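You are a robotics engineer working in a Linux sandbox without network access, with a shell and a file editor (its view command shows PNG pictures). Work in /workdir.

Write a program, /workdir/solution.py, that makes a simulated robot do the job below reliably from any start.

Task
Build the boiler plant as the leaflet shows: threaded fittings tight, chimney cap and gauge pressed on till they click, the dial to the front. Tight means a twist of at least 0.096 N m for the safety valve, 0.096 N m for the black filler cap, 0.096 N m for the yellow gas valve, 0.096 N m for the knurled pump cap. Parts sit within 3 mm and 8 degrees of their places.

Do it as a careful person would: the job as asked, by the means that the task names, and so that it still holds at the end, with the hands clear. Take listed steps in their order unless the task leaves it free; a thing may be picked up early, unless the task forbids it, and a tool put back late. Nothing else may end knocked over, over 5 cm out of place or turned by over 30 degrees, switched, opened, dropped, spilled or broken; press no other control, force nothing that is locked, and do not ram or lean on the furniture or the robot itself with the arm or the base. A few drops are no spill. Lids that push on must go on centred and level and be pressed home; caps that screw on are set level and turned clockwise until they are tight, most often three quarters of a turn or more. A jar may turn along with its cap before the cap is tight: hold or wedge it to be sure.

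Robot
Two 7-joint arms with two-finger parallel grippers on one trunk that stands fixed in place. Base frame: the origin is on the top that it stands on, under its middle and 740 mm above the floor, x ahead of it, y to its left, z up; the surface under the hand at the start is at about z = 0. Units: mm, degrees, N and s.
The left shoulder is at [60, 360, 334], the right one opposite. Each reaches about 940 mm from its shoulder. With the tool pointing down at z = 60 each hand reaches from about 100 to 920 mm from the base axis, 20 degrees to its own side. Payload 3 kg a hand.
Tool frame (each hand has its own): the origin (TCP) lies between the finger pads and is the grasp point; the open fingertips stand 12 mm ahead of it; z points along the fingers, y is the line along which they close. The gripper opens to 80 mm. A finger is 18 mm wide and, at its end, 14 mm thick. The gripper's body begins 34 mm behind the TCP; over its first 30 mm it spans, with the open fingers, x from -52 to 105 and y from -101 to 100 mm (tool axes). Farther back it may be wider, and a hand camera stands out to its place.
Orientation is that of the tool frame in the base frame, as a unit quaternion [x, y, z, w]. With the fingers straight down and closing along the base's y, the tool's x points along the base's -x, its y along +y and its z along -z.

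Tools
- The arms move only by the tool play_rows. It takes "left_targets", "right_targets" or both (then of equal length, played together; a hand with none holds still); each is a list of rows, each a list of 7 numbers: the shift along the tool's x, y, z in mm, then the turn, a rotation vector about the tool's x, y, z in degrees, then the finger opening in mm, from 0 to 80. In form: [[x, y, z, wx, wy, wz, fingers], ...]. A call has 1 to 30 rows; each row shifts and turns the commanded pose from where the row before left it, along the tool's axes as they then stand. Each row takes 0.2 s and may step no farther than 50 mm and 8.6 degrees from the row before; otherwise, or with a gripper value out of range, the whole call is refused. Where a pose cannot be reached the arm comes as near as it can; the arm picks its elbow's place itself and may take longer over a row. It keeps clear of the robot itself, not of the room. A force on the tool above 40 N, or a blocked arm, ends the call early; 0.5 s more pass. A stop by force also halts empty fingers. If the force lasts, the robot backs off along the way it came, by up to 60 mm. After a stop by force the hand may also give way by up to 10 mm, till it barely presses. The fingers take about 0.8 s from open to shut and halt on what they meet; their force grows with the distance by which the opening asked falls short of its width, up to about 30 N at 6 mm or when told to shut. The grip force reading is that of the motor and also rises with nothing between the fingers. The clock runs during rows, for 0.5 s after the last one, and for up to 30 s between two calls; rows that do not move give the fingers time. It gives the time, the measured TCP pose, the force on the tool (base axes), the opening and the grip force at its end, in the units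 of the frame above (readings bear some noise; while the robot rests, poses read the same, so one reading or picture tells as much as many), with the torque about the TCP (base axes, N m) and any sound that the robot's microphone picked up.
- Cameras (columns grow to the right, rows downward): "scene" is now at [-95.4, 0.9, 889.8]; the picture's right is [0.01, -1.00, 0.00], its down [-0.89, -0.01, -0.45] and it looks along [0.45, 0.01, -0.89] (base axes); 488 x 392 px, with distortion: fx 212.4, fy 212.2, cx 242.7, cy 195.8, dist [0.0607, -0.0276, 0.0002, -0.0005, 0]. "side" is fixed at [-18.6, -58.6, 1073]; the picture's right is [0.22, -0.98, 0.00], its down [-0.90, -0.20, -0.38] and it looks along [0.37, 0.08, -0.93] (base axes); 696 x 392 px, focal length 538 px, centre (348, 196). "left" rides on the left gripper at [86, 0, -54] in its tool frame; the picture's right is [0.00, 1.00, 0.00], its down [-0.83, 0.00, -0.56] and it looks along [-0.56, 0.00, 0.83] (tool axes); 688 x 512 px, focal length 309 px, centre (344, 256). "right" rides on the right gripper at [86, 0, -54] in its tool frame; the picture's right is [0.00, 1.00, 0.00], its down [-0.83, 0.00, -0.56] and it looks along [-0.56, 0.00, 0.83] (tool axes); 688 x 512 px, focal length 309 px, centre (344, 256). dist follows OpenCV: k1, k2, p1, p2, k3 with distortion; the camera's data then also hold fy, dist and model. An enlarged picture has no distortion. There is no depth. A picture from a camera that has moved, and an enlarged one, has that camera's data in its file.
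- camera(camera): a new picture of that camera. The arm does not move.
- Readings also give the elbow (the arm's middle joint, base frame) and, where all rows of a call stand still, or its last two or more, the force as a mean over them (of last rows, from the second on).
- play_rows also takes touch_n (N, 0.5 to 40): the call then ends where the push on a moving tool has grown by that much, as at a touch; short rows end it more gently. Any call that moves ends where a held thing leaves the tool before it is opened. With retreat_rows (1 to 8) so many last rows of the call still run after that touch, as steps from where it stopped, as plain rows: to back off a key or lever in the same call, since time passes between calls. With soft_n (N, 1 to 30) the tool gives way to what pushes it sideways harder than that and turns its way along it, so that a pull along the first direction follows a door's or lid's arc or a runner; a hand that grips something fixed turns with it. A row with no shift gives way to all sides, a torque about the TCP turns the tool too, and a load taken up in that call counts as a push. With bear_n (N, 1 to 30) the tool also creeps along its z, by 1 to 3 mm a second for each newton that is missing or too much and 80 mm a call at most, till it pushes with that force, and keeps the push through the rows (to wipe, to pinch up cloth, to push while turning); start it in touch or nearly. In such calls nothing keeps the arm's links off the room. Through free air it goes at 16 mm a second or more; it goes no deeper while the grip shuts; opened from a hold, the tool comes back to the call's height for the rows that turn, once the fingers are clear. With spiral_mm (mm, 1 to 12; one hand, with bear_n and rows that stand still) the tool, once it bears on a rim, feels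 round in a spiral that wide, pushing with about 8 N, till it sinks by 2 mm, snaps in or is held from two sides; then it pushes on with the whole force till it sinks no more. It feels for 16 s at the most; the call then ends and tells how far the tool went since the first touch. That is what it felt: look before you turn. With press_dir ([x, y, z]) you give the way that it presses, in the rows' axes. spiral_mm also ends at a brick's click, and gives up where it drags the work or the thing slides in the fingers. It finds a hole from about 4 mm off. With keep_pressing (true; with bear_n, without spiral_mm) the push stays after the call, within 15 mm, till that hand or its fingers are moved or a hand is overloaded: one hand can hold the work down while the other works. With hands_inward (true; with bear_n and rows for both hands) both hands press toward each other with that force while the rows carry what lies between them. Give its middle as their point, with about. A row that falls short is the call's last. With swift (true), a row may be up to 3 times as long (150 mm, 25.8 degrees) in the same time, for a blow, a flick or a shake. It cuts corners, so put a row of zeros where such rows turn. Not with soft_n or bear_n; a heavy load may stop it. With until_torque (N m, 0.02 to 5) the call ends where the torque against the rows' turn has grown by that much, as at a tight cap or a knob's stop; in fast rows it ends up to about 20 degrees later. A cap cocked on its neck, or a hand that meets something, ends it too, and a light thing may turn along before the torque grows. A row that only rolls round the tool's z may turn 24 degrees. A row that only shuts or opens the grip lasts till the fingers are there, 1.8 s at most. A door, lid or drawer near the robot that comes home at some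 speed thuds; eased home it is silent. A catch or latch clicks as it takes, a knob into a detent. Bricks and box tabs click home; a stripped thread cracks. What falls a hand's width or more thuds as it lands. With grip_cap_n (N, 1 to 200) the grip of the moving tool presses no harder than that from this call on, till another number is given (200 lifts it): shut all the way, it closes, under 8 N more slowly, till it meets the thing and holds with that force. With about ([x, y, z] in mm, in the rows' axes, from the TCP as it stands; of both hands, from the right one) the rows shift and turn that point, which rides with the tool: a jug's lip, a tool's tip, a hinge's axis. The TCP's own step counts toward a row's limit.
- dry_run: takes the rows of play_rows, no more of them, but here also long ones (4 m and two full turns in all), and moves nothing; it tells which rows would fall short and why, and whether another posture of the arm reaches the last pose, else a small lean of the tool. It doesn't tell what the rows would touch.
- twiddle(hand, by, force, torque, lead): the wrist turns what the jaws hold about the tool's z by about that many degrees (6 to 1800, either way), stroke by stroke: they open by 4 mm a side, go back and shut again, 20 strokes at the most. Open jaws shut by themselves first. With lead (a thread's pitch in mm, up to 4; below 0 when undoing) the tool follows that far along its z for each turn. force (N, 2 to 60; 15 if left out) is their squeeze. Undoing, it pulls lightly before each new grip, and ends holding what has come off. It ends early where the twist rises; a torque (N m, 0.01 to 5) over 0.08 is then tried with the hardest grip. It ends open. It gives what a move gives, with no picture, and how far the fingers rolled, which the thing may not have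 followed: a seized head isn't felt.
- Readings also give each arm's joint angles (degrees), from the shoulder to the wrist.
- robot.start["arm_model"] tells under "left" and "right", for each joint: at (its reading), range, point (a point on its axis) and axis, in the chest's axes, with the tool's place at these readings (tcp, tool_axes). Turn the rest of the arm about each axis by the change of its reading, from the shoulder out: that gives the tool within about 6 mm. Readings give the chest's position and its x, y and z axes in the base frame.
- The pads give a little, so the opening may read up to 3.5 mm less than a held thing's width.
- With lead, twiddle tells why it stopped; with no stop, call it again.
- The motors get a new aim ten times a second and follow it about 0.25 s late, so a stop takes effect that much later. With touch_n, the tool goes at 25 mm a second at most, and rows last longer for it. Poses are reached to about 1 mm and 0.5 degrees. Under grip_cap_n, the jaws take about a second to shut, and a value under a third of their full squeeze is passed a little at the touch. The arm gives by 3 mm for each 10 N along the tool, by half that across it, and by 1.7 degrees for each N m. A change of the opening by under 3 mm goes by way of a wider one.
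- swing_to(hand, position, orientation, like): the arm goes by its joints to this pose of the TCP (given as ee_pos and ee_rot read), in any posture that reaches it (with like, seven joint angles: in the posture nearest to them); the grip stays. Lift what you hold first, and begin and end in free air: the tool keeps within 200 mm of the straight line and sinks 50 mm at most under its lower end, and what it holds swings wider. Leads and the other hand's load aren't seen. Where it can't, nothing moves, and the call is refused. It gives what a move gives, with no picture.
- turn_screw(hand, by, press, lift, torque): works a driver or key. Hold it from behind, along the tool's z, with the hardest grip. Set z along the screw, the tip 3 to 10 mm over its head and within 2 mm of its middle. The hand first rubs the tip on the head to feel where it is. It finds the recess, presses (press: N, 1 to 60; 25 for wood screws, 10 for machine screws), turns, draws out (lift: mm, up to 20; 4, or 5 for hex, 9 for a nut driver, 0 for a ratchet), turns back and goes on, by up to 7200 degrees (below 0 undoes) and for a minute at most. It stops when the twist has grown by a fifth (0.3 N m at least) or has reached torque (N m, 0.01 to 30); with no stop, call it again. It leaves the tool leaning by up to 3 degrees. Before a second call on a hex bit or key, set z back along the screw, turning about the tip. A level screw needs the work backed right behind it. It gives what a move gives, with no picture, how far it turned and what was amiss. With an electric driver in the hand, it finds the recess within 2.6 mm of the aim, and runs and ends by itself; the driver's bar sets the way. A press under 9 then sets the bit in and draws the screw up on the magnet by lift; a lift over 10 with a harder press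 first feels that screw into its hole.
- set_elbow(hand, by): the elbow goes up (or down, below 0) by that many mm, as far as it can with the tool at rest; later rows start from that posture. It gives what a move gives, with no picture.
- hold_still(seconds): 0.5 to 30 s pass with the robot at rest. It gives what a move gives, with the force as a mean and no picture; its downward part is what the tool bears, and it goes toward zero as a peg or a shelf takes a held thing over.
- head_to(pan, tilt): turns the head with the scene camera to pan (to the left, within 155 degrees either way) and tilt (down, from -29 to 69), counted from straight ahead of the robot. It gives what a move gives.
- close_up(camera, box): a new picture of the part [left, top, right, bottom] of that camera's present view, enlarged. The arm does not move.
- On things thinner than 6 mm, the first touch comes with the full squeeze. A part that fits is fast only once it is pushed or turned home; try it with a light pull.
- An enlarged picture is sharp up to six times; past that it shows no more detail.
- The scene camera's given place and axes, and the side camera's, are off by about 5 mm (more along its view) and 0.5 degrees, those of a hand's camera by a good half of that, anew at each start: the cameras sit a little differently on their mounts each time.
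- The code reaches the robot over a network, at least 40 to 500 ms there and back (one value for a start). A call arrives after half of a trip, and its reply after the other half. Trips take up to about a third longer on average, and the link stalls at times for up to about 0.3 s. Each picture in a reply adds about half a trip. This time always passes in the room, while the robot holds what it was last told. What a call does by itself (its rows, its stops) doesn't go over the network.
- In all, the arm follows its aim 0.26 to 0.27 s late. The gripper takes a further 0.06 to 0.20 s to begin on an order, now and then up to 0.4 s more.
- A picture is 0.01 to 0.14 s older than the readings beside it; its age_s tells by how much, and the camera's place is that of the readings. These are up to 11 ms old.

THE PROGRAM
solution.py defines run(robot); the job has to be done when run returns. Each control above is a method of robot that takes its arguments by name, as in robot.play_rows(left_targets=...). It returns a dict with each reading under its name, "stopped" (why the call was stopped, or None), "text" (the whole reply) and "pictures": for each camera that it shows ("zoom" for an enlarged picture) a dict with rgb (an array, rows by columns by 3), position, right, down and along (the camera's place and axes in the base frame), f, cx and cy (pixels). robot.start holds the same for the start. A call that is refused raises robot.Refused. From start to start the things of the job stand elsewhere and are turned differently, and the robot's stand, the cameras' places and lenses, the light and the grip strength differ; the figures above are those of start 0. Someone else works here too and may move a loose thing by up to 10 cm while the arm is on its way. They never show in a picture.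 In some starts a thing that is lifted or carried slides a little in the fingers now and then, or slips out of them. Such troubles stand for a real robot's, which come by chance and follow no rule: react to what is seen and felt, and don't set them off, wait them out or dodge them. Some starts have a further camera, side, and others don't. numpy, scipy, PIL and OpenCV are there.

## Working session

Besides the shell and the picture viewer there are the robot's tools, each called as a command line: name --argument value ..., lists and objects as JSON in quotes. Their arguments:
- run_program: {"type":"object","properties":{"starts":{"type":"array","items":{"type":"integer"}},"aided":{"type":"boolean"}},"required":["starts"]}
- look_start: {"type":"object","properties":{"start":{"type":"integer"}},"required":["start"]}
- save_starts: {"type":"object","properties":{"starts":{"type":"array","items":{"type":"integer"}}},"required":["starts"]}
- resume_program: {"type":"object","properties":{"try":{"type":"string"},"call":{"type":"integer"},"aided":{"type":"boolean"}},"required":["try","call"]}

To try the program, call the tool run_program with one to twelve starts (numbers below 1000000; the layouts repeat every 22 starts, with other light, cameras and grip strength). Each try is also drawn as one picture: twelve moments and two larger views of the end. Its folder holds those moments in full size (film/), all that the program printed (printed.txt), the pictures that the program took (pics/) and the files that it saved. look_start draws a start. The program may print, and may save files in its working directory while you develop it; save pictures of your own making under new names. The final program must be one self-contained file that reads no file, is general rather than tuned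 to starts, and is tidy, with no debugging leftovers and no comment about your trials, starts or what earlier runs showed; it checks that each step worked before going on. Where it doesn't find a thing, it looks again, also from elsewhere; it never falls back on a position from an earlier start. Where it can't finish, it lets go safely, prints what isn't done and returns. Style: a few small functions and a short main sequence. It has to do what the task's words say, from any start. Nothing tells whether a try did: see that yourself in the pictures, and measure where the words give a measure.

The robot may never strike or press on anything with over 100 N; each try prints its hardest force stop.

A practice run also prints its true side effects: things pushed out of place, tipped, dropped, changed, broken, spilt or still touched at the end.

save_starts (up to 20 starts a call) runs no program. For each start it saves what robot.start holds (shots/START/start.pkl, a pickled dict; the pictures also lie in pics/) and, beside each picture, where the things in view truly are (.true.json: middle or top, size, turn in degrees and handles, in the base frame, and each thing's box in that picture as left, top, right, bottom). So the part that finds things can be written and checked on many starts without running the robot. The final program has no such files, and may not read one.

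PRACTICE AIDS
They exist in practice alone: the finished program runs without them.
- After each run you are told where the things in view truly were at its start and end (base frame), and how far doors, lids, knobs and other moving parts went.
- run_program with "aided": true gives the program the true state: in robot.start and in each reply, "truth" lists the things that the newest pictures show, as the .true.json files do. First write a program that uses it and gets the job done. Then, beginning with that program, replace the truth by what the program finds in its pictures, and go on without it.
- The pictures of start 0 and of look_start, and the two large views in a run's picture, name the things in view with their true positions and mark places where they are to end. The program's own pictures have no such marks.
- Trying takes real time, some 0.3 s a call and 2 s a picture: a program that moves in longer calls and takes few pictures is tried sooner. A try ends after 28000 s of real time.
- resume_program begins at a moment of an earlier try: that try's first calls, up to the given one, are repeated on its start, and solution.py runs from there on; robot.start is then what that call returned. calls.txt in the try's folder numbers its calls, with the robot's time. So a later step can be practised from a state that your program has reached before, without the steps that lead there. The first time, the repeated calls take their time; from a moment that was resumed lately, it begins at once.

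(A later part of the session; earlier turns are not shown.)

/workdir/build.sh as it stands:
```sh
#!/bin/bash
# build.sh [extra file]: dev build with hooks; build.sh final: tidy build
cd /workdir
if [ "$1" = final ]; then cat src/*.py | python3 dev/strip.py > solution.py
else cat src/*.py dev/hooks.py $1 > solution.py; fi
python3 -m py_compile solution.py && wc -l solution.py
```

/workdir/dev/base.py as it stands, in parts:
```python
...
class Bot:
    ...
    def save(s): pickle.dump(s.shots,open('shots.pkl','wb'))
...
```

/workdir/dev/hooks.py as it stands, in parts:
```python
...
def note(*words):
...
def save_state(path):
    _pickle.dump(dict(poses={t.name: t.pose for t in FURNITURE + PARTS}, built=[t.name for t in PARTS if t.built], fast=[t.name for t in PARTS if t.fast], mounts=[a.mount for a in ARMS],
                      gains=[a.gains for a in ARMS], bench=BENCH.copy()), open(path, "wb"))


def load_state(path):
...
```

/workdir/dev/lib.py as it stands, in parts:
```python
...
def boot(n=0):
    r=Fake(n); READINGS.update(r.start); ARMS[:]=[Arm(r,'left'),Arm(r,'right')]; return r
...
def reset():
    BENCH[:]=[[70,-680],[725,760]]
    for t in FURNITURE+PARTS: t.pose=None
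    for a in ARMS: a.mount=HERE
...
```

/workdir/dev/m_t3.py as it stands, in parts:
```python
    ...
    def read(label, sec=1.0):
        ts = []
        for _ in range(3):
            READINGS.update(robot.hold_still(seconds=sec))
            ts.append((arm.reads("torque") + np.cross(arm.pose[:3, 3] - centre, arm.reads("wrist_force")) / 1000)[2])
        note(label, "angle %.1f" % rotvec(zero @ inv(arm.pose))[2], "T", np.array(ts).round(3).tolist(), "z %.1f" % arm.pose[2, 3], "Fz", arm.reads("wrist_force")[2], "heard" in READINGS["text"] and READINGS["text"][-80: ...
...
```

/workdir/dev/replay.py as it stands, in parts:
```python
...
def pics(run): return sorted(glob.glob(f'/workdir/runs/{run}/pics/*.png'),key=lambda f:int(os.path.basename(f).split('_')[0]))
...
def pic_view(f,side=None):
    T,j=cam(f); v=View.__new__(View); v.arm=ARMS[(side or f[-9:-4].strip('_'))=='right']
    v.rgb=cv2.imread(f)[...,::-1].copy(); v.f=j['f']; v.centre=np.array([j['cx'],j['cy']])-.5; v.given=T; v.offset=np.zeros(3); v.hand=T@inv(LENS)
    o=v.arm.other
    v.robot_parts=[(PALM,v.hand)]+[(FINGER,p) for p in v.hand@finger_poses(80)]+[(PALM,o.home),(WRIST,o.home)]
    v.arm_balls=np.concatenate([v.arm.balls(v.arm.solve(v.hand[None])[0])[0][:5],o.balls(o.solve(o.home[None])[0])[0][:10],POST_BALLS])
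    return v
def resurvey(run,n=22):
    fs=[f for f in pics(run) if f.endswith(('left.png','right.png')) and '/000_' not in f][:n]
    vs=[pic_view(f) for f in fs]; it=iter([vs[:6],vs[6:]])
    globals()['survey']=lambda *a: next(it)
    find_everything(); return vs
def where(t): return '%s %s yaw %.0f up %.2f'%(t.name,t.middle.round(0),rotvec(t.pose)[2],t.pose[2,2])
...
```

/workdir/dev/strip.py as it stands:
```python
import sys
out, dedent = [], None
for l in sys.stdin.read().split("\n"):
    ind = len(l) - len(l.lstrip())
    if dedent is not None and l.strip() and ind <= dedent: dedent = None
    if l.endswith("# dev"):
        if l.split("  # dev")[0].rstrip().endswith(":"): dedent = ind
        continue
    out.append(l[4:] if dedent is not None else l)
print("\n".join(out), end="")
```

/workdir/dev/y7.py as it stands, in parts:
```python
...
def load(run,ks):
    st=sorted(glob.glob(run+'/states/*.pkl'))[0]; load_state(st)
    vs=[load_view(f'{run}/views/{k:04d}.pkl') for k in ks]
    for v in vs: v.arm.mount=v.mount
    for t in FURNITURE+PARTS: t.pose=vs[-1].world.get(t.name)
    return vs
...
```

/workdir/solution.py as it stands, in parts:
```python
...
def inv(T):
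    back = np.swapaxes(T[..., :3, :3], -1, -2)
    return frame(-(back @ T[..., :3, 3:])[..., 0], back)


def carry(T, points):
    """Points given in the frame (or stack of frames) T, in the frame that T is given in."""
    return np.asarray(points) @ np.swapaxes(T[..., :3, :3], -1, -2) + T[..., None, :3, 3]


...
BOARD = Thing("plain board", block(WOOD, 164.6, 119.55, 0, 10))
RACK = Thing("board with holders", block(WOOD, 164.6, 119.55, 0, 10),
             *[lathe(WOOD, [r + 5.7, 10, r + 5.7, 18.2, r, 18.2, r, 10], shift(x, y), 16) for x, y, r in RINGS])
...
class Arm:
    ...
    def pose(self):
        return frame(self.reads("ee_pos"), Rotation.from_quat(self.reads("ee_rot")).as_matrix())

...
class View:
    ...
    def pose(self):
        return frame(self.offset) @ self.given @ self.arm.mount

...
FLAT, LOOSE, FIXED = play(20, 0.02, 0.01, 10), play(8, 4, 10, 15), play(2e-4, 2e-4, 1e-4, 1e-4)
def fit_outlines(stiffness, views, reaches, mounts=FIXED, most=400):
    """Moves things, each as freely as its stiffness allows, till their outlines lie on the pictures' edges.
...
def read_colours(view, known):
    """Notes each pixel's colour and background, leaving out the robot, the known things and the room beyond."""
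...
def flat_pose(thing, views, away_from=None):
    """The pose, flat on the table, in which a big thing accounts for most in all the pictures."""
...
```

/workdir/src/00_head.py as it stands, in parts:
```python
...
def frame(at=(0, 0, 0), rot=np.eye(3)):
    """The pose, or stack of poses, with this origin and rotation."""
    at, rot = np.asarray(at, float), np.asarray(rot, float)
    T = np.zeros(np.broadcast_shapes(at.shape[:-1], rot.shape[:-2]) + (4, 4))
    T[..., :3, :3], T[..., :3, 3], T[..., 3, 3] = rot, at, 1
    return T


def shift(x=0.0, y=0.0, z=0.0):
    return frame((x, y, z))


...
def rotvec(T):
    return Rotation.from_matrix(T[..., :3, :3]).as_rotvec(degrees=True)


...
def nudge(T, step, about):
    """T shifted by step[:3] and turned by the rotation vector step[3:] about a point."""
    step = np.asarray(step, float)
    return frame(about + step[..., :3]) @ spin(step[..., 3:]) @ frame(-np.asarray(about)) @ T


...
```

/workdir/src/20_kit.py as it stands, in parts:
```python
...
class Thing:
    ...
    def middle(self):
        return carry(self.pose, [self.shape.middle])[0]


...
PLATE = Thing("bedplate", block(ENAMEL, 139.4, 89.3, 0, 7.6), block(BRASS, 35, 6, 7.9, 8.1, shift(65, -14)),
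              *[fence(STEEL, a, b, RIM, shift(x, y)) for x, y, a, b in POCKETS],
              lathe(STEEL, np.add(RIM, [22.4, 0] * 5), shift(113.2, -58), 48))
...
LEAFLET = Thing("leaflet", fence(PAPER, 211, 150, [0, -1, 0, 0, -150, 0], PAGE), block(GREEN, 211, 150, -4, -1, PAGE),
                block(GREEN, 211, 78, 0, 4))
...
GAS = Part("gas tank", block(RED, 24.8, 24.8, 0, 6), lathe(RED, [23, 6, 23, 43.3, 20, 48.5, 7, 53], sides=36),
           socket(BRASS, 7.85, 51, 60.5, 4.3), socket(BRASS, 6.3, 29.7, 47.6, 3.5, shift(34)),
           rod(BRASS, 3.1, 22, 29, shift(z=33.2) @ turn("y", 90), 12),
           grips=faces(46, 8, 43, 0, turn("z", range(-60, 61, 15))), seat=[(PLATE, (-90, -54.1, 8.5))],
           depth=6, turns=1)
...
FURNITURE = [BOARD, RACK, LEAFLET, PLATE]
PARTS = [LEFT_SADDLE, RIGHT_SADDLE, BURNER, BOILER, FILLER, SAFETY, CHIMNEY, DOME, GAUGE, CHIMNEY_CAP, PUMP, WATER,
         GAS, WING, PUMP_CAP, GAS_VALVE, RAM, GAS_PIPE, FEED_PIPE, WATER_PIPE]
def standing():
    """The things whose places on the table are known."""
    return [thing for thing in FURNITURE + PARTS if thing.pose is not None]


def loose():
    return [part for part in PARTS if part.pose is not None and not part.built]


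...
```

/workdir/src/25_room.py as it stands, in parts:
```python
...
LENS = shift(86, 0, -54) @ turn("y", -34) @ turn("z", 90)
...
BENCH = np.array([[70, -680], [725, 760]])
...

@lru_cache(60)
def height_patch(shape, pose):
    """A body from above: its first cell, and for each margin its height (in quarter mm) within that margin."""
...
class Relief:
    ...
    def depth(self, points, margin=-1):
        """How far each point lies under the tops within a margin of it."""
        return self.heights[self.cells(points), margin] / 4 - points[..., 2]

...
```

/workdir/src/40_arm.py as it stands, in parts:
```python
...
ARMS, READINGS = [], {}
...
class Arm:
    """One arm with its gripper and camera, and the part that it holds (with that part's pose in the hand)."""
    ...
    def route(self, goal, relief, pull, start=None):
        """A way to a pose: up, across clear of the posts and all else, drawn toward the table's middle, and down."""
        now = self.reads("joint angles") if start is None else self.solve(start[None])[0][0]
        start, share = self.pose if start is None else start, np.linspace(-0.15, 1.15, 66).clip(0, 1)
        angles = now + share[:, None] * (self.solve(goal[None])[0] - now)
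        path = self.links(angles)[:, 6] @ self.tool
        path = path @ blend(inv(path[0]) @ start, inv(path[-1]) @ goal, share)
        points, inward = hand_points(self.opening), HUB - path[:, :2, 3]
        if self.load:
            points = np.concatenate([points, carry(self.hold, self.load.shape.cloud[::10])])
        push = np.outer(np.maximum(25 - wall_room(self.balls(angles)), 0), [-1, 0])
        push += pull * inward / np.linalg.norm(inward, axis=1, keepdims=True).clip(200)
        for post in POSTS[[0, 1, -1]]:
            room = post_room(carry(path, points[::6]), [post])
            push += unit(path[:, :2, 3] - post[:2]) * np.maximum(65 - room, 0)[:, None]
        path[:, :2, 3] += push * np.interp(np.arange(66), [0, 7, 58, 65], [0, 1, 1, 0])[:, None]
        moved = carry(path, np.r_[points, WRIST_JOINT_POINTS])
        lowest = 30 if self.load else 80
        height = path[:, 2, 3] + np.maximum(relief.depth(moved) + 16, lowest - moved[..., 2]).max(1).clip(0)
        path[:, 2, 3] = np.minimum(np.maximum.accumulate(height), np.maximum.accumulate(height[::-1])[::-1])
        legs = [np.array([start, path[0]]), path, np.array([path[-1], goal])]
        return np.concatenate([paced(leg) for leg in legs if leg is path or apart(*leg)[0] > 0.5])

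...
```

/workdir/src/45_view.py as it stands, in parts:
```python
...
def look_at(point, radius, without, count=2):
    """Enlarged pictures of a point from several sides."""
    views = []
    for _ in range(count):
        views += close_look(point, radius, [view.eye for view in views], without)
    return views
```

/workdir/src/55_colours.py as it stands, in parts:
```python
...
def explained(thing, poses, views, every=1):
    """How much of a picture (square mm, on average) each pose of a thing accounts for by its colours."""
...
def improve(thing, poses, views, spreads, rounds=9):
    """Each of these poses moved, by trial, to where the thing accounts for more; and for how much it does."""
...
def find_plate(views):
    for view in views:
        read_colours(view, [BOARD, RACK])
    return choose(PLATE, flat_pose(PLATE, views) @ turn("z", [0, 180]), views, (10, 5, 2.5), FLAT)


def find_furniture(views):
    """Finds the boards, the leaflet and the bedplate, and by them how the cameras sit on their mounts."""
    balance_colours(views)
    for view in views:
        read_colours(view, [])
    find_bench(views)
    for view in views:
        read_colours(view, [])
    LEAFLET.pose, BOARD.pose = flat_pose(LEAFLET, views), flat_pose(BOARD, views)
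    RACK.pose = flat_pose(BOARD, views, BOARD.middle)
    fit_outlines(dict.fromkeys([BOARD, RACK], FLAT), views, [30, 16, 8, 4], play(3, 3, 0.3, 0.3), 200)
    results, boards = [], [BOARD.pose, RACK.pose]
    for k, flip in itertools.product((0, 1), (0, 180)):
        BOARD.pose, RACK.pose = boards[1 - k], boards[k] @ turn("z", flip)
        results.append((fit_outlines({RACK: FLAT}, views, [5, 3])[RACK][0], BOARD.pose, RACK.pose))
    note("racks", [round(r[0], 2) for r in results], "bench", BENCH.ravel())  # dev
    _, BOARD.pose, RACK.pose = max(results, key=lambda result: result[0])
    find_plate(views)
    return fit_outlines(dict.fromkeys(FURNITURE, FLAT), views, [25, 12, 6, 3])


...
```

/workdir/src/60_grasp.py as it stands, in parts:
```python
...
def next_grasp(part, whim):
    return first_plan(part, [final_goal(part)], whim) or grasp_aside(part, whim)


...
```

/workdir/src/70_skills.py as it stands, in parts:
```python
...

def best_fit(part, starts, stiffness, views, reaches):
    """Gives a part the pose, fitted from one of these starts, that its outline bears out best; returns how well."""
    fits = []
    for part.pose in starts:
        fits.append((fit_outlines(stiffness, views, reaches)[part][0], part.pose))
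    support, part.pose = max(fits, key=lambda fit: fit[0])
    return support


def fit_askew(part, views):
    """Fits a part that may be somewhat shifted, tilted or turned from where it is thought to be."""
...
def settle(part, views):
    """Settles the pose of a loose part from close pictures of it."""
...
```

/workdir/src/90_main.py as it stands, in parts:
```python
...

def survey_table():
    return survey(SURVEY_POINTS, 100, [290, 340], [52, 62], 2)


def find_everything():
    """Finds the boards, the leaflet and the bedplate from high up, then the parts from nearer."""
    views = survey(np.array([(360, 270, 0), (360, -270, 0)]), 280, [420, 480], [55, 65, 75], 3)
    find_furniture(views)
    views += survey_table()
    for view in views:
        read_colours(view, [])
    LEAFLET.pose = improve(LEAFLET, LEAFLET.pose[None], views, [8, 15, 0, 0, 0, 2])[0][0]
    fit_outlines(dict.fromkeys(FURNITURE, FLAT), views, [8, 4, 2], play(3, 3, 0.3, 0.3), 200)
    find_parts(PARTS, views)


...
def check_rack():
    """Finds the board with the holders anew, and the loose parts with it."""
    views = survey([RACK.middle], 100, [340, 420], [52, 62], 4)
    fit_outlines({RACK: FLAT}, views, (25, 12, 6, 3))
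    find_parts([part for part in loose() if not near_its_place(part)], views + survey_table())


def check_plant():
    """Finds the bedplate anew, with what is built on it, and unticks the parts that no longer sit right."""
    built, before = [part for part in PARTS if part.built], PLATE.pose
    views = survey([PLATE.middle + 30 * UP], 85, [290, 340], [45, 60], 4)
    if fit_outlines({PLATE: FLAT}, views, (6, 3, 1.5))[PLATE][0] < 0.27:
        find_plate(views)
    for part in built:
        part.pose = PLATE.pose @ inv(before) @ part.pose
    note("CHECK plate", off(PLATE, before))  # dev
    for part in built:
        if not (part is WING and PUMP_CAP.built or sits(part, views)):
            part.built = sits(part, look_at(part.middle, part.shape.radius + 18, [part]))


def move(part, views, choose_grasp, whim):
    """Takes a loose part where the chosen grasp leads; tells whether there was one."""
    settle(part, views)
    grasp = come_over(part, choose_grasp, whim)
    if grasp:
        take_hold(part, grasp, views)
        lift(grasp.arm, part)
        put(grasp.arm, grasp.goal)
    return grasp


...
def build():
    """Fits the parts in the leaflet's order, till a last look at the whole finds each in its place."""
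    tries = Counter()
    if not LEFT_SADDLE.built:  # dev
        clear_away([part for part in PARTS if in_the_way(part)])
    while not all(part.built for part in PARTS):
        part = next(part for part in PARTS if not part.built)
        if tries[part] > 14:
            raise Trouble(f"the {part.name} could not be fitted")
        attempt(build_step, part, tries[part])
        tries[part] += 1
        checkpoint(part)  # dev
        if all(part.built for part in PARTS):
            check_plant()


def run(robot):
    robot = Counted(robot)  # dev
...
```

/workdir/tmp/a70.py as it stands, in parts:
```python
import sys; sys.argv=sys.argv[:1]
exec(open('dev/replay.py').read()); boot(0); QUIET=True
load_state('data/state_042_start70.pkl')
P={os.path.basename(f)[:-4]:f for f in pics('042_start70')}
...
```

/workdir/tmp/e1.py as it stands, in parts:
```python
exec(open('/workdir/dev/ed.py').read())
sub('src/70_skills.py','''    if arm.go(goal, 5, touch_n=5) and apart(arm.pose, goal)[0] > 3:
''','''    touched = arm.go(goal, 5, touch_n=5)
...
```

```bash
cd /workdir && export OMP_NUM_THREADS=1; cat > tmp/b70.py <<'E'
import sys; sys.argv=sys.argv[:1]
exec(open('dev/replay.py').read()); boot(0); QUIET=True
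load_state('data/state_042_start70.pkl')
for p in PARTS[:PARTS.index(GAS)]: p.pose=p.place; p.built=True
L=LEAFLET.pose
class R:
    def dry_run(s,**k): return {'text':'ok'}
def first_looks():
    out=[]
    def drive(self,path): out.append((self.side,(path[-1]@LENS)[:3,3].round())); return True
    Arm.drive=drive; Arm.park=lambda s,r:None
    for a in ARMS: a.robot=R()
    class V:
        def __init__(s,arm,*a): s.eye=out[-1][1]
    globals()['View']=V
    look_at(GAS.middle,GAS.shape.radius+18,[GAS]); return out
for dy,b in ((0,715),(0,680),(0,650),(0,630),(0,610),(20,715),(40,715),(60,715)):
    LEAFLET.pose=shift(y=dy)@L; BENCH[1,0]=b; t=time.process_time()
    g=next_grasp(GAS,0); print(dy,b,g and (round(g.cost,1),g.arm.side),'%.1f'%(time.process_time()-t),first_looks(),flush=True)
E
python3 tmp/b70.py; python3 - <<'E'
import json,glob,os
fs=sorted(glob.glob('/workdir/runs/042_start70/pics/*.json'),key=lambda f:int(os.path.basename(f).split('_')[0]))
print(max((json.load(open(f))['position'][0],os.path.basename(f)) for f in fs[4:]))
for r in ('042_start70','014_start4','042_start66'):
  fs=sorted(glob.glob(f'/workdir/runs/{r}/pics/*.json'),key=lambda f:int(os.path.basename(f).split('_')[0]))
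  print(r,[tuple(round(x) for x in json.load(open(f))['position']) for f in fs if 'zoom' not in f and '/000' not in f][:22])
E
```

```text
0 715 (np.float64(4.9), 'left') 3.1 [('left', array([480., 262., 212.])), ('left', array([589., 474., 144.]))]
0 680 (np.float64(10.0), 'left') 0.8 [('left', array([480., 262., 212.])), ('left', array([499., 449., 144.]))]
0 650 (np.float64(28.2), 'left') 0.7 [('left', array([480., 262., 212.])), ('left', array([499., 449., 144.]))]
0 630 (np.float64(28.2), 'left') 0.7 [('left', array([438., 292., 182.])), ('left', array([473., 493., 176.]))]
0 610 (np.float64(29.9), 'left') 0.8 [('left', array([438., 292., 182.])), ('left', array([439., 552., 218.]))]
20 715 (np.float64(7.7), 'left') 0.3 [('left', array([480., 262., 212.])), ('left', array([589., 474., 144.]))]
40 715 (np.float64(7.2), 'left') 0.8 [('left', array([480., 321., 212.])), ('left', array([589., 474., 144.]))]
60 715 (np.float64(12.7), 'left') 0.7 [('left', array([480., 321., 212.])), ('left', array([589., 474., 144.]))]
(664.9, '081_left.json')
042_start70 [(254, 296, 403), (637, 270, 394), (357, 544, 394), (252, -334, 463), (626, -196, 392), (431, -535, 392), (411, -536, 269), (438, -430, 269), (649, -401, 300), (386, -580, 268), (397, -284, 298), (589, 16, 270), (325, 35, 267), (420, -205, 268), (429, 149, 270), (274, -53, 268), (568, 4, 225), (438, 338, 269), (371, 496, 257), (665, 475, 228), (409, 573, 269), (233, 680, 266)]
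014_start4 [(274, 181, 463), (498, 509, 394), (599, 132, 394), (241, -238, 463), (597, -407, 393), (599, -134, 395), (431, -483, 266), (335, -612, 267), (602, -513, 299), (357, -435, 258), (309, -165, 255), (257, -26, 268), (422, -96, 266), (273, 52, 269), (372, 1, 266), (423, 205, 268), (309, 165, 256), (260, 25, 268), (375, 498, 257), (664, 477, 230), (411, 574, 269), (285, 672, 269)]
042_start66 [(255, 298, 405), (637, 268, 393), (360, 545, 394), (251, -334, 466), (625, -199, 393), (428, -534, 392), (411, -534, 269), (440, -430, 268), (626, -399, 256), (385, -582, 267), (397, -284, 300), (587, 19, 268), (324, 33, 268), (424, -204, 267), (429, 149, 267), (276, -53, 269), (558, 61, 257), (440, 339, 267), (394, 525, 255), (663, 475, 229), (411, 573, 268), (231, 679, 270)]
```

```bash
cd /workdir && cat > dev/m_t6.py <<'E'


def run(robot):
    READINGS.update(robot.start)
    ARMS[:] = [Arm(robot, "left"), Arm(robot, "right")]
    find_everything()
    save_state("state.pkl")
    print(BENCH.tolist())
    for t in standing():
        if t in FURNITURE or t is GAS or t.middle[0] > 500:
            print(t.name, t.middle.round(), rotvec(t.pose).round())
    for p in PARTS[:PARTS.index(GAS)]:
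        p.pose, p.built = p.place, True
    views = look_at(GAS.middle, GAS.shape.radius + 18, [GAS])
    settle(GAS, views)
    print(GAS.middle.round(), rotvec(GAS.pose).round())
    g = next_grasp(GAS, 0)
    print(g and g.cost)
E
./build.sh dev/m_t6.py
```

```text
2181 solution.py
```

run_program --starts '[70]'

```text
start 70: the program ran to its end; ended at 148 s after 78 calls; force stops 0; side effects: none; picture: runs/043_start70/film.png
truly, at the start (base frame, mm): boiler bedplate middle [380.0, 0.0, 7.0], turned -90.0 degrees; ceramic burner middle [329.0, 340.0, 34.0], turned -81.0 degrees; boiler saddle middle [156.0, 96.0, 23.0], turned -125.0 degrees; boiler saddle middle [259.0, 18.0, 23.0], turned -16.0 degrees; copper boiler middle [479.0, 322.0, 47.0], turned -81.0 degrees; steam dome middle [173.0, -367.0, 15.0], turned 145.0 degrees; black chimney middle [245.0, 193.0, 40.0], turned -53.0 degrees; red gas tank middle [590.0, 293.0, 31.0], turned 67.0 degrees; blue water tank middle [417.0, 227.0, 34.0], turned -81.0 degrees; hand pump middle [162.0, 237.0, 27.0], turned -145.0 degrees; wing valve middle [566.0, -284.0, 10.0], turned -60.0 degrees; pump ram middle [411.0, -218.0, 34.0], turned 177.0 degrees; yellow gas pipe middle [304.0, -167.0, 21.0], turned -12.0 degrees; white feed pipe middle [502.0, -398.0, 31.0], turned -175.0 degrees; blue water pipe middle [339.0, -343.0, 31.0], turned 122.0 degrees; safety valve middle [293.0, -91.0, 30.0], turned 16.0 degrees
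truly, at the end (base frame, mm): boiler bedplate middle [380.0, 0.0, 7.0], turned -90.0 degrees; ceramic burner middle [329.0, 340.0, 34.0], turned -81.0 degrees; boiler saddle middle [156.0, 96.0, 23.0], turned -125.0 degrees; boiler saddle middle [259.0, 18.0, 23.0], turned -16.0 degrees; copper boiler middle [479.0, 322.0, 47.0], turned -81.0 degrees; steam dome middle [173.0, -367.0, 15.0], turned 145.0 degrees; black chimney middle [245.0, 193.0, 40.0], turned -53.0 degrees; red gas tank middle [590.0, 293.0, 31.0], turned 67.0 degrees; blue water tank middle [417.0, 227.0, 34.0], turned -81.0 degrees; hand pump middle [162.0, 237.0, 27.0], turned -145.0 degrees; wing valve middle [566.0, -284.0, 10.0], turned -60.0 degrees; pump ram middle [411.0, -218.0, 34.0], turned 177.0 degrees; yellow gas pipe middle [304.0, -167.0, 21.0], turned -12.0 degrees; white feed pipe middle [502.0, -398.0, 31.0], turned -175.0 degrees; blue water pipe middle [339.0, -343.0, 31.0], turned 122.0 degrees; safety valve middle [293.0, -91.0, 30.0], turned 16.0 degrees
[[70, -680], [715, 530]]
plain board [374. 306.   5.] [-0. -0.  9.]
board with holders [ 368. -309.    9.] [-0. -0.  9.]
leaflet [608.  -1. 133.] [  0.  -0. -90.]
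bedplate [380.  -1.   7.] [ -0.   0. -90.]
gas tank [589. 292.  31.] [-0. -0. 67.]
wing valve [ 566. -285.    9.] [-1. -1.  2.]
white pipe [ 501. -398.   31.] [0. 0. 6.]
[590. 292.  31.] [-0.  0. 67.]
5.064613831654169
```

```bash
cd /workdir; export OMP_NUM_THREADS=1; tail -8 runs/043_start70/calls.txt; tail -3 runs/043_start70/log.txt; cp runs/043_start70/state.pkl data/state70.pkl; cat > tmp/c70.py <<'E'
import sys; sys.argv=sys.argv[:1]
exec(open('dev/replay.py').read()); boot(0); QUIET=True
load_state('data/state70.pkl')
P={os.path.basename(f)[:-4]:f for f in pics('042_start70')}
for p in PARTS[:PARTS.index(GAS)]: p.pose=p.place; p.built=True
def T(f,*a):
    t=time.process_time(); r=f(*a); print(f.__name__,'%.2f'%(time.process_time()-t),flush=True); return r
T(holds,GAS)
for a,b in (('859','862'),('866','869')):
    vs=[pic_view(P[n+'_zoom'],'left') for n in (a,b)]
    T(settle,GAS,vs); print(where(GAS)); g=T(next_grasp,GAS,0); print(g and g.cost)
print([where(p) for p in loose()])
rng=np.random.default_rng(0); base={t:t.pose for t in standing()}
for k in range(6):
    for t in standing():
        if t is PLATE or getattr(t,'built',0): t.pose=nudge(base[t],rng.normal(size=6)*[1,1,.7,.7,.7,1],t.middle)
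    g=T(next_grasp,GAS,0); print(g and g.cost)
E
python3 tmp/c70.py; python3 - <<'E'
from PIL import Image, ImageDraw
import glob,json,os
fs=sorted(glob.glob(f'runs/042_start70/pics/*.png'),key=lambda f:int(os.path.basename(f).split('_')[0]))[26:-30]
W=Image.new('RGB',(2000,100*((len(fs)+14)//15)))
for i,f in enumerate(fs):
    im=Image.open(f).convert('RGB').resize((133,99),Image.LANCZOS).rotate(180)
    ImageDraw.Draw(im).text((3,3),os.path.basename(f)[:3],fill='yellow')
    W.paste(im,(i%15*133,i//15*100))
W.save('tmp/f70.png')
E
```

```text
71 115.2 s play_rows
72 115.5 s camera
73 138.7 s dry_run
74 142.4 s play_rows
75 142.7 s close_up
76 143.5 s dry_run
77 147.6 s play_rows
78 147.8 s close_up
[ 199 cpu  30 t 147.6] view 23 left f 795 [455.34 211.68 182.72]
[ 199 cpu  30 t 147.6]   choose gas tank [589.71 292.16  30.78] tilt 0 0.48 1.11 0.74 t0 | 0.48 1.11 0.73 t0 | 0.08 0.67 0.59 t83 | 0.25 1.15 0.60 t0 | 0.27 1.08 0.62 t0 | 0.26 1.10 0.51 t0 | 0.32 1.11 0.62 t0 | 0.07 0.66 0.56 t95
[ 199 cpu  30 t 147.6] inspect gas tank 0.48 0.74 [590. 292.  31.] tilt 0 d[ 0.4  -0.35  0.02] tilt 0.3 yaw 0.2
holds 3.06
settle 0.86
gas tank [590. 292.  31.] yaw 67 up 1.00
next_grasp 0.17
5.070091182837382
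settle 0.44
gas tank [590. 292.  31.] yaw 67 up 1.00
next_grasp 0.15
5.068665815402818
['gas tank [590. 292.  31.] yaw 67 up 1.00', 'wing valve [ 566. -285.    9.] yaw 2 up 1.00', 'pump cap [ 328. -407.   23.] yaw -17 up 1.00', 'gas valve [ 434. -103.   24.] yaw 17 up 1.00', 'pump ram [ 410. -218.   33.] yaw -9 up 1.00', 'yellow pipe [ 303. -168.   21.] yaw 168 up 1.00', 'white pipe [ 501. -398.   31.] yaw 6 up 1.00', 'blue pipe [ 338. -343.   31.] yaw 122 up 1.00']
next_grasp 0.17
4.672315012405285
next_grasp 0.19
5.484381556738479
next_grasp 0.17
5.218826836012874
next_grasp 0.18
5.420558390658312
next_grasp 0.18
5.211299621854132
next_grasp 0.17
5.112650842227276
```

View /workdir/tmp/f70.png

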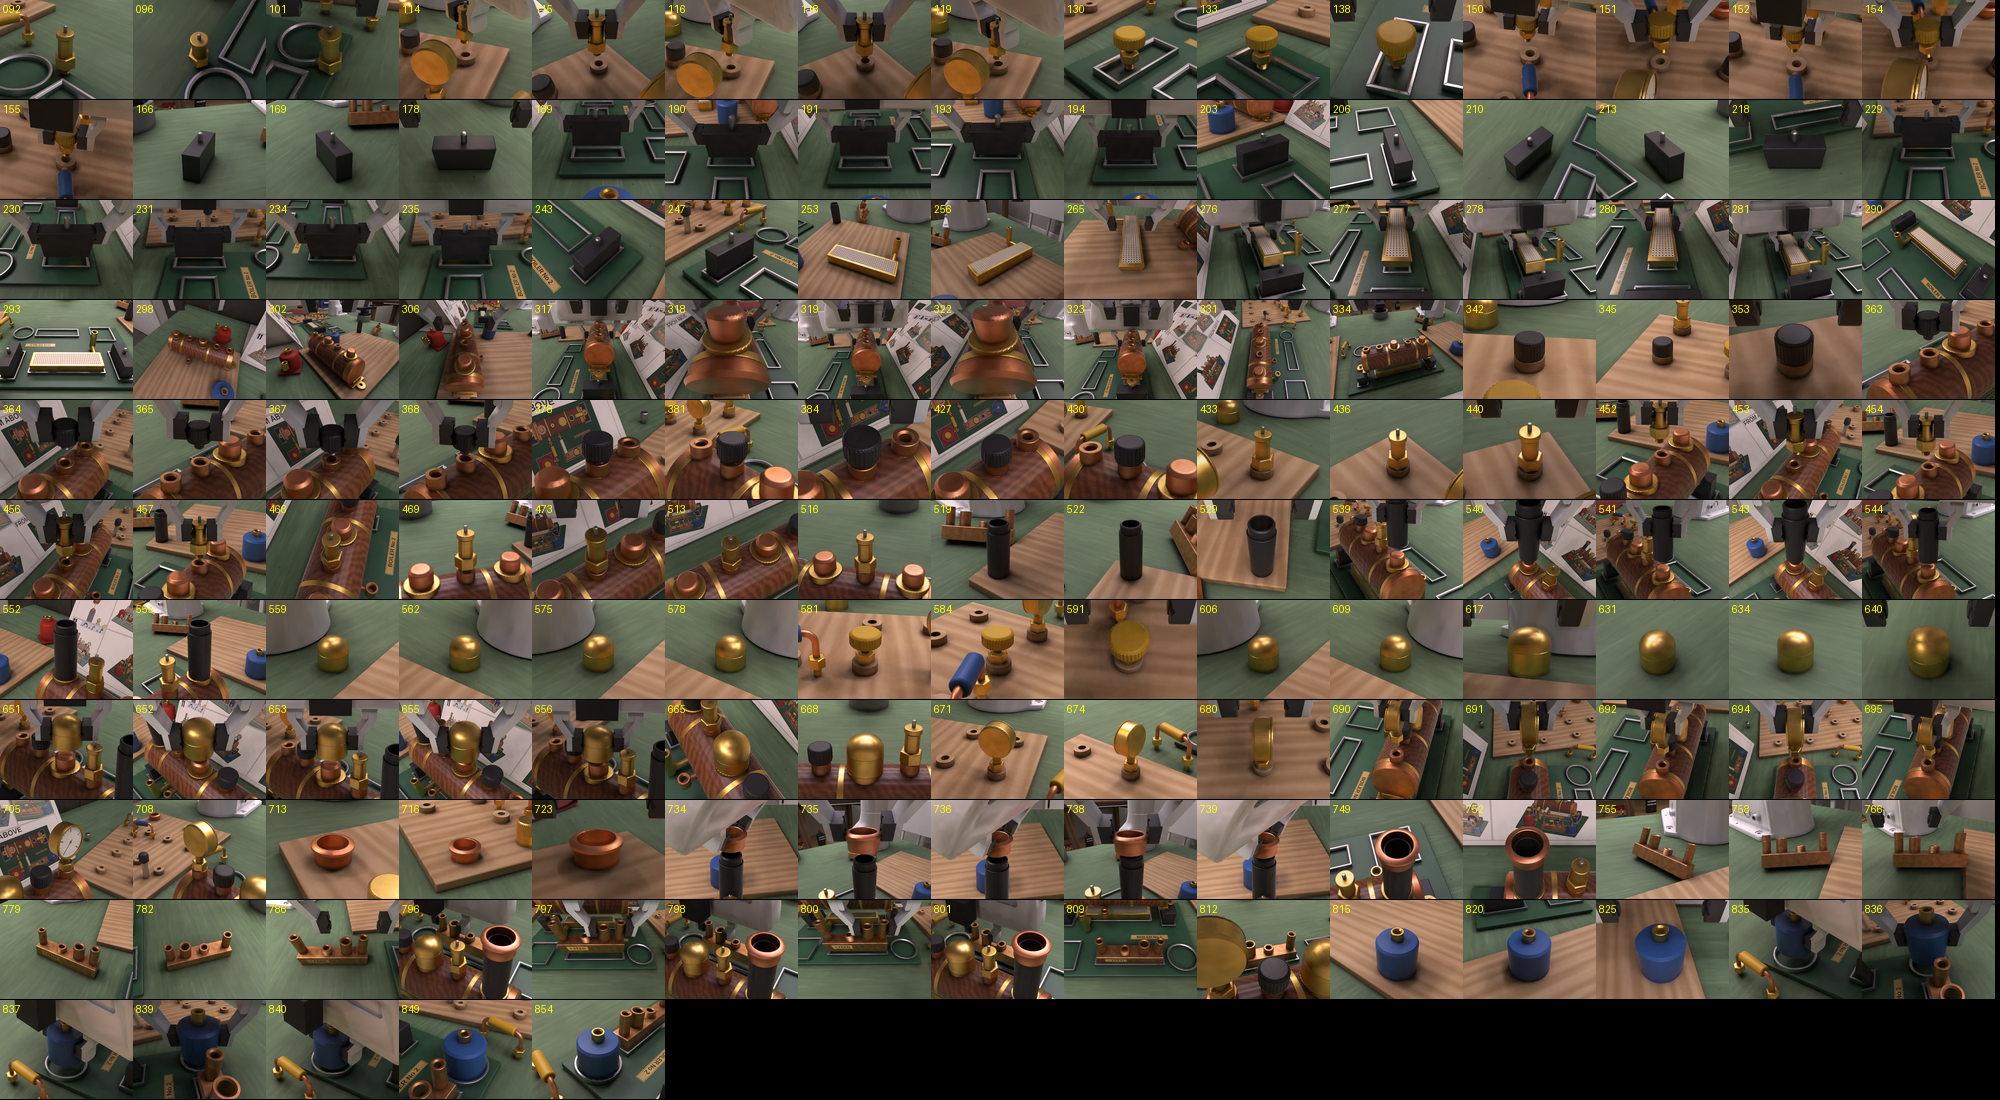

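```bash
cd /workdir && export OMP_NUM_THREADS=1 OPENBLAS_NUM_THREADS=1; python3 - <<'E'
def sub(f,a,b):
    s=open(f).read(); assert s.count(a)==1,(f,a,s.count(a)); open(f,'w').write(s.replace(a,b))
sub('src/25_room.py','@lru_cache(60)\n','''def leaflet_depth(points, margin=55):
    """How far each point lies under the leaflet, were that wider and nearer by a margin; it slides at a touch."""
    if LEAFLET.pose is None:
        return -points[..., 2]
    along, behind, z = np.moveaxis(carry(inv(LEAFLET.pose), points), -1, 0)
    return np.interp(behind + margin, [-75, 75], [0, 290]) * (abs(along) < 211 + margin) - z


@lru_cache(60)
''')
sub('src/40_arm.py','''        height = path[:, 2, 3] + np.maximum(relief.depth(moved) + 16, lowest - moved[..., 2]).max(1).clip(0)
''','''        too_low = np.maximum.reduce([relief.depth(moved) + 16, leaflet_depth(moved), lowest - moved[..., 2]])
        height = path[:, 2, 3] + too_low.max(1).clip(0)
''')
sub('src/90_main.py','''def survey_table():''','''def survey_furniture():
    return survey(np.array([(360, 270, 0), (360, -270, 0)]), 280, [420, 480], [55, 65, 75], 3)


def survey_table():''')
sub('src/90_main.py','''    views = survey(np.array([(360, 270, 0), (360, -270, 0)]), 280, [420, 480], [55, 65, 75], 3)
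''','''    views = survey_furniture()
''')
sub('src/90_main.py','''def move(part,''','''def check_everything():
    """Finds the leaflet and the plain board anew, then the plant, the holders and the loose parts."""
    views = survey_furniture()
    for view in views:
        read_colours(view, [])
    if len(views) > 3:
        LEAFLET.pose, BOARD.pose = flat_pose(LEAFLET, views), flat_pose(BOARD, views, RACK.middle)
        fit_outlines(dict.fromkeys([LEAFLET, BOARD], FLAT), views, (30, 16, 8, 4), most=200)
    check_plant()
    check_rack()


def move(part,''')
sub('src/90_main.py','''        if all(part.built for part in PARTS):
            check_plant()
''','''        if all(part.built for part in PARTS):
            check_plant()
        elif tries[part] in (7, 11) and not part.built:
            check_everything()
''')
E
./build.sh final; awk 'length>120' solution.py | wc -l
cat > tmp/d70.py <<'E'
import sys; sys.argv=sys.argv[:1]
exec(open('dev/replay.py').read()); boot(0); QUIET=True
load_state('data/state70.pkl')
fs=[f for f in pics('042_start70') if f.endswith(('left.png','right.png')) and '/000_' not in f][:6]
vs=[pic_view(f) for f in fs]
survey=lambda *a: vs
check_plant=check_rack=lambda: None
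LEAFLET.pose=shift(y=90)@LEAFLET.pose
check_everything(); print(where(LEAFLET),where(BOARD))
E
python3 tmp/d70.py & python3 tmp/a71.py | sed -n 6,26p | cut -c1-120; wait
```

```text
2029 solution.py
0
[ 571. -360.   41.] [-0.42  0.   -0.91] [  -0.   34.    0.  114.    0.   57. -180.] 0.0 leaf 134 ball 9 wall 7
[ 571. -360.   72.] [-0.42  0.   -0.91] [  -0.   30.    0.  115.    0.   60. -180.] 0.0 leaf 134 ball 9 wall 7
[ 551. -345.   72.] [-0.43  0.02 -0.9 ] [   1.   28.    0.  119.    2.   59. -174.] 0.0 leaf 122 ball 9 wall 25
[ 546. -296.   72.] [-0.46  0.05 -0.89] [   5.   29.    1.  118.    6.   61. -157.] 0.0 leaf 78 ball 9 wall 25
[ 540. -255.   92.] [-0.49  0.08 -0.87] [   8.   27.    1.  117.   10.   64. -143.] 0.0 leaf 47 ball 9 wall 25
[ 539. -248.  179.] [-0.49  0.09 -0.87] [   9.   18.    1.  116.   10.   75. -139.] 0.0 leaf 52 ball 9 wall 25
[ 537. -227.  264.] [-0.5   0.1  -0.86] [  11.   12.    1.  111.   11.   86. -129.] 0.0 leaf 66 ball 9 wall 25
[ 527. -182.  303.] [-0.54  0.13 -0.83] [  14.   11.    1.  107.   15.   92. -111.] 0.0 leaf 66 ball 9 wall 28
[ 506. -135.  291.] [-0.57  0.16 -0.8 ] [ 18.  12.   1. 108.  19.  91. -92.] 0.0 leaf 48 ball 9 wall 41
[482. -91. 263.] [-0.61  0.18 -0.77] [ 22.  14.   1. 110.  24.  88. -75.] 0.1 leaf 39 ball 9 wall 58
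[455. -48. 226.] [-0.65  0.2  -0.73] [ 26.  18.   2. 112.  28.  84. -59.] 0.1 leaf 42 ball 9 wall 77
[425.  -8. 180.] [-0.69  0.22 -0.69] [ 29.  23.   3. 113.  33.  80. -44.] 0.1 leaf 47 ball 9 wall 99
[392.  30. 115.] [-0.73  0.23 -0.64] [ 32.  30.   5. 113.  38.  75. -31.] 0.2 leaf 48 ball 9 wall 123
[357.  65.  77.] [-0.77  0.24 -0.59] [ 36.  36.   6. 111.  42.  72. -16.] 0.2 leaf 54 ball 7 wall 151
[320.  97.  74.] [-0.81  0.24 -0.54] [ 39.  38.   7. 111.  47.  73.  -0.] 0.3 leaf 73 ball 7 wall 180
[281. 126.  74.] [-0.84  0.24 -0.49] [ 42.  39.   8. 110.  51.  74.  15.] 0.3 leaf 95 ball 7 wall 212
[247. 149.  74.] [-0.87  0.24 -0.44] [ 45.  41.   8. 109.  54.  75.  29.] 0.4 leaf 115 ball 7 wall 241
[ 571. -360.   41.] [-0.42  0.   -0.91] [  -0.   34.    0.  114.    0.   57. -180.] 0.0 leaf 134 ball 9 wall 7
[ 571. -360.   72.] [-0.42  0.   -0.91] [  -0.   30.    0.  115.    0.   60. -180.] 0.0 leaf 134 ball 9 wall 7
[ 545. -323.   72.] [-0.42  0.   -0.91] [   3.   27.    0.  120.    2.   58. -177.] 0.0 leaf 101 ball 9 wall 33
[ 521. -266.   76.] [-0.44  0.03 -0.9 ] [   9.   25.    1.  123.    6.   57. -165.] 0.0 leaf 52 ball 9 wall 53
leaflet [611.  94. 133.] yaw -90 up 1.00 plain board [374. 305.   5.] yaw 9 up 1.00
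```

```bash
cd /workdir && export OMP_NUM_THREADS=1 OPENBLAS_NUM_THREADS=1; cat > tmp/e70.py <<'E'
import sys; run,st=sys.argv[1:3]; sys.argv=sys.argv[:1]
exec(open('dev/replay.py').read()); boot(0); QUIET=True
load_state(st)
for p in PARTS: p.pose=None
fs=[f for f in pics(run) if f.endswith(('left.png','right.png')) and '/000_' not in f][:22]
vs=[pic_view(f) for f in fs]
for v in vs: read_colours(v,[])
L=LEAFLET.pose; print(where(LEAFLET))
for name,views in (('6',vs[:6]),('22',vs)):
    LEAFLET.pose=flat_pose(LEAFLET,views); print(name,'flat',where(LEAFLET))
    d=np.arange(-150,151,30); print(' col',(explained(LEAFLET,L@frame(np.outer(d,[1,0,0])),views)/1000).round(1))
    out=[]
    for x in d:
        LEAFLET.pose=L@shift(x); s,l=fit_outlines({LEAFLET:FLAT},views,(16,8,4,2),most=200)[LEAFLET]; out.append('%.0f:%.2f/%.0f'%((inv(L)@LEAFLET.pose)[0,3],s,(s-.15)*l))
    print(' edges',' '.join(out),flush=True)
E
python3 tmp/e70.py 042_start70 data/state70.pkl > tmp/e1.txt & python3 tmp/e70.py 042_start71 data/state_042_start71.pkl; wait; cat tmp/e1.txt
```

```text
leaflet [613. 108. 133.] yaw -90 up 1.00
6 flat leaflet [ 161. -586.  133.] yaw 4 up 1.00
 col [0. 0. 0. 0. 0. 0. 0. 0. 0. 0. 0.]
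 edges -150:0.00/-0 -120:0.00/-0 -90:0.00/-0 -60:0.00/-0 -30:0.00/-0 0:0.00/-0 30:0.00/-0 60:0.00/-0 90:0.00/-0 120:0.00/-0 150:0.00/-0
22 flat leaflet [ 161. -586.  133.] yaw 4 up 1.00
 col [0. 0. 0. 0. 0. 0. 0. 0. 0. 0. 0.]
 edges -150:0.00/-0 -120:0.00/-0 -90:0.00/-0 -60:0.00/-0 -30:0.00/-0 0:0.00/-0 30:0.00/-0 60:0.00/-0 90:0.00/-0 120:0.00/-0 150:0.00/-0
leaflet [608.  -1. 133.] yaw -90 up 1.00
6 flat leaflet [ 161. -586.  133.] yaw 4 up 1.00
 col [0. 0. 0. 0. 0. 0. 0. 0. 0. 0. 0.]
 edges -150:0.00/-0 -120:0.00/-0 -90:0.00/-0 -60:0.00/-0 -30:0.00/-0 0:0.00/-0 30:0.00/-0 60:0.00/-0 90:0.00/-0 120:0.00/-0 150:0.00/-0
22 flat leaflet [ 161. -586.  133.] yaw 4 up 1.00
 col [0. 0. 0. 0. 0. 0. 0. 0. 0. 0. 0.]
 edges -150:0.00/-0 -120:0.00/-0 -90:0.00/-0 -60:0.00/-0 -30:0.00/-0 0:0.00/-0 30:0.00/-0 60:0.00/-0 90:0.00/-0 120:0.00/-0 150:0.00/-0
```

```bash
cd /workdir && export OMP_NUM_THREADS=1 OPENBLAS_NUM_THREADS=1; sed -i 's/run,st=/rn,st=/; s/pics(run)/pics(rn)/' tmp/e70.py; python3 tmp/e70.py 042_start70 data/state70.pkl > tmp/e1.txt & python3 tmp/e70.py 042_start71 data/state_042_start71.pkl; wait; cat tmp/e1.txt
```

```text
leaflet [613. 108. 133.] yaw -90 up 1.00
6 flat leaflet [612. 136. 133.] yaw -91 up 1.00
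 col [ 5.3  7.5  9.  11.1 10.4 10.3  8.8  8.   7.   5.4  3.6]
 edges -162:0.21/44 -135:0.20/41 -85:0.21/52 -46:0.18/31 -32:0.21/54 8:0.35/218 9:0.35/223 52:0.17/32 102:0.22/80 102:0.22/78 160:0.17/21
22 flat leaflet [613. 136. 133.] yaw -91 up 1.00
 col [3.  3.9 4.4 5.2 5.5 5.6 5.1 4.3 3.5 2.5 1.4]
 edges -146:0.20/78 -124:0.19/71 -89:0.21/120 -62:0.19/85 -34:0.21/132 9:0.34/479 9:0.34/489 53:0.17/69 102:0.18/90 102:0.19/102 164:0.16/27
leaflet [608.  -1. 133.] yaw -90 up 1.00
6 flat leaflet [615.  76. 133.] yaw -95 up 1.00
 col [ 8.1  8.9  7.9  8.2  9.2 10.5  9.8  8.3  6.3  4.2  0.9]
 edges -145:0.21/56 -112:0.17/15 -98:0.17/19 -52:0.14/-8 -17:0.16/19 0:0.36/268 12:0.21/73 49:0.16/17 93:0.18/36 106:0.16/7 159:0.15/5
22 flat leaflet [610.  -3. 133.] yaw -91 up 1.00
 col [4.  4.7 4.8 4.7 5.3 6.5 5.7 4.7 3.5 2.3 0.9]
 edges -145:0.17/49 -112:0.18/67 -92:0.18/63 -49:0.17/47 -10:0.21/168 0:0.37/609 4:0.26/312 59:0.16/27 92:0.18/76 100:0.16/29 161:0.16/23
```

```bash
cd /workdir && export OMP_NUM_THREADS=1 OPENBLAS_NUM_THREADS=1; python3 - <<'E'
def sub(f,a,b):
    s=open(f).read(); assert s.count(a)==1,(f,a,s.count(a)); open(f,'w').write(s.replace(a,b))
sub('src/55_colours.py','def find_furniture(views):','''def find_leaflet(views):
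    """The leaflet's colours tell roughly where it stands, and its outline tells where along its length."""
    for view in views:
        read_colours(view, [])
    starts = flat_pose(LEAFLET, views) @ frame(np.outer(range(-135, 136, 15), [1, 0, 0]))
    return best_fit(LEAFLET, starts, {LEAFLET: FLAT}, views, (20, 10, 5, 2.5))


def find_furniture(views):''')
sub('src/55_colours.py','''    find_plate(views)
    return fit_outlines(dict.fromkeys(FURNITURE''','''    find_plate(views)
    find_leaflet(views)
    return fit_outlines(dict.fromkeys(FURNITURE''')
sub('src/90_main.py','''    for view in views:
        read_colours(view, [])
    LEAFLET.pose = improve(LEAFLET, LEAFLET.pose[None], views, [8, 15, 0, 0, 0, 2])[0][0]
''','''    find_leaflet(views)
''')
sub('src/90_main.py','''    for view in views:
        read_colours(view, [])
    if len(views) > 3:
        LEAFLET.pose, BOARD.pose = flat_pose(LEAFLET, views), flat_pose(BOARD, views, RACK.middle)
        fit_outlines(dict.fromkeys([LEAFLET, BOARD], FLAT), views, (30, 16, 8, 4), most=200)
''','''    if len(views) > 3:
        find_leaflet(views)
        BOARD.pose = flat_pose(BOARD, views, RACK.middle)
        fit_outlines({BOARD: FLAT}, views, (30, 16, 8, 4))
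''')
b='''def best_fit(part, starts, stiffness, views, reaches):
    """Gives a part the pose, fitted from one of these starts, that its outline bears out best; returns how well."""
    fits = []
    for part.pose in starts:
        fits.append((fit_outlines(stiffness, views, reaches)[part][0], part.pose))
    support, part.pose = max(fits, key=lambda fit: fit[0])
    return support


'''
sub('src/70_skills.py',b,'')
s=open('src/50_edges.py').read()
open('src/50_edges.py','w').write(s.rstrip('\n')+'\n\n\n'+b.replace('part','thing').rstrip('\n')+'\n'+s[len(s.rstrip('\n'))+1:])
E
./build.sh final; awk 'length>120' solution.py | wc -l; grep -n -B3 -A12 "^def best_fit" solution.py
cat > tmp/f70.py <<'E'
import sys; rns=sys.argv[1:]; sys.argv=sys.argv[:1]
exec(open('dev/replay.py').read()); boot(0); QUIET=True
for rn in rns:
    reset(); t=time.process_time()
    fs=[f for f in pics('042_start'+rn) if f.endswith(('left.png','right.png')) and '/000_' not in f][:22]
    vs=[pic_view(f) for f in fs]
    find_furniture(vs[:6]); a=where(LEAFLET); s=find_leaflet(vs)
    print(rn,a,'|',where(LEAFLET),'%.2f'%s,'rack y %.0f'%RACK.middle[1],'%.0fs'%(time.process_time()-t),flush=True)
E
timeout 75 python3 tmp/f70.py 70 142 66 74 75 78 > tmp/e1.txt & timeout 75 python3 tmp/f70.py 71 79 81 84 85 82; wait; cat tmp/e1.txt; python3 tmp/d70.py
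```

```text
2035 solution.py
0
991-    return dict(zip(things, zip(borne / (length + 5), length)))
992-
993-
994:def best_fit(thing, starts, stiffness, views, reaches):
995-    """Gives a thing the pose, fitted from one of these starts, that its outline bears out best; returns how well."""
996-    fits = []
997-    for thing.pose in starts:
998-        fits.append((fit_outlines(stiffness, views, reaches)[thing][0], thing.pose))
999-    support, thing.pose = max(fits, key=lambda fit: fit[0])
1000-    return support
1001-
1002-
1003-# ---------------------------------------------------------------- finding things by their colours
1004-
1005-# Each material as a mixture. A term holds its share, then the means and the spreads of
1006-# log(red / green), log(blue / green) and log(green), in hundredths, with the table's green made TABLE_GREEN.
71 leaflet [613.  99. 133.] yaw -91 up 1.00 | leaflet [609.  99. 133.] yaw -90 up 1.00 0.36 rack y -210 15s
79 leaflet [611.  93. 133.] yaw -90 up 1.00 | leaflet [611.  93. 133.] yaw -90 up 1.00 0.40 rack y -200 14s
81 leaflet [611. -55. 133.] yaw -90 up 1.00 | leaflet [611. -54. 133.] yaw -90 up 1.00 0.42 rack y -355 14s
84 leaflet [610. 151. 133.] yaw -91 up 1.00 | leaflet [608. 150. 133.] yaw -90 up 1.00 0.33 rack y -150 14s
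85 leaflet [610. -51. 133.] yaw -90 up 1.00 | leaflet [609. -51. 133.] yaw -90 up 1.00 0.35 rack y -351 14s
70 leaflet [608.  -2. 133.] yaw -90 up 1.00 | leaflet [608.  -1. 133.] yaw -90 up 1.00 0.35 rack y -309 16s
142 leaflet [608.  48. 133.] yaw -90 up 1.00 | leaflet [608.  51. 133.] yaw -90 up 1.00 0.33 rack y -250 13s
66 leaflet [609.  -2. 133.] yaw -90 up 1.00 | leaflet [608.  -2. 133.] yaw -90 up 1.00 0.33 rack y -300 14s
74 leaflet [611. -52. 133.] yaw -90 up 1.00 | leaflet [621. -52. 133.] yaw -87 up 1.00 0.21 rack y -350 13s
75 leaflet [611. 151. 133.] yaw -91 up 1.00 | leaflet [612. 155. 133.] yaw -90 up 1.00 0.29 rack y -149 14s
leaflet [608.  -2. 133.] yaw -90 up 1.00 plain board [374. 305.   5.] yaw 9 up 1.00
```

```bash
cd /workdir && export OMP_NUM_THREADS=1 OPENBLAS_NUM_THREADS=1; python3 - <<'E'
def sub(f,a,b):
    s=open(f).read(); assert s.count(a)==1,(f,a,s.count(a)); open(f,'w').write(s.replace(a,b))
sub('src/55_colours.py','return best_fit(LEAFLET, starts, {','return best_fit(LEAFLET, [LEAFLET.pose, *starts], {')
E
./build.sh final; awk 'length>120' solution.py | wc -l; grep -c "note(\|# dev" solution.py; cp solution.py bak/solution_044.py
cat > tmp/g70.py <<'E'
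import sys; sys.argv=sys.argv[:1]
exec(open('dev/replay.py').read()); boot(0); QUIET=True
resurvey('042_start74'); print(where(LEAFLET), sum(p.pose is not None for p in PARTS))
E
timeout 70 python3 tmp/g70.py
```

```text
2035 solution.py
0
0
leaflet [609. -50. 133.] yaw -90 up 1.00 20
```

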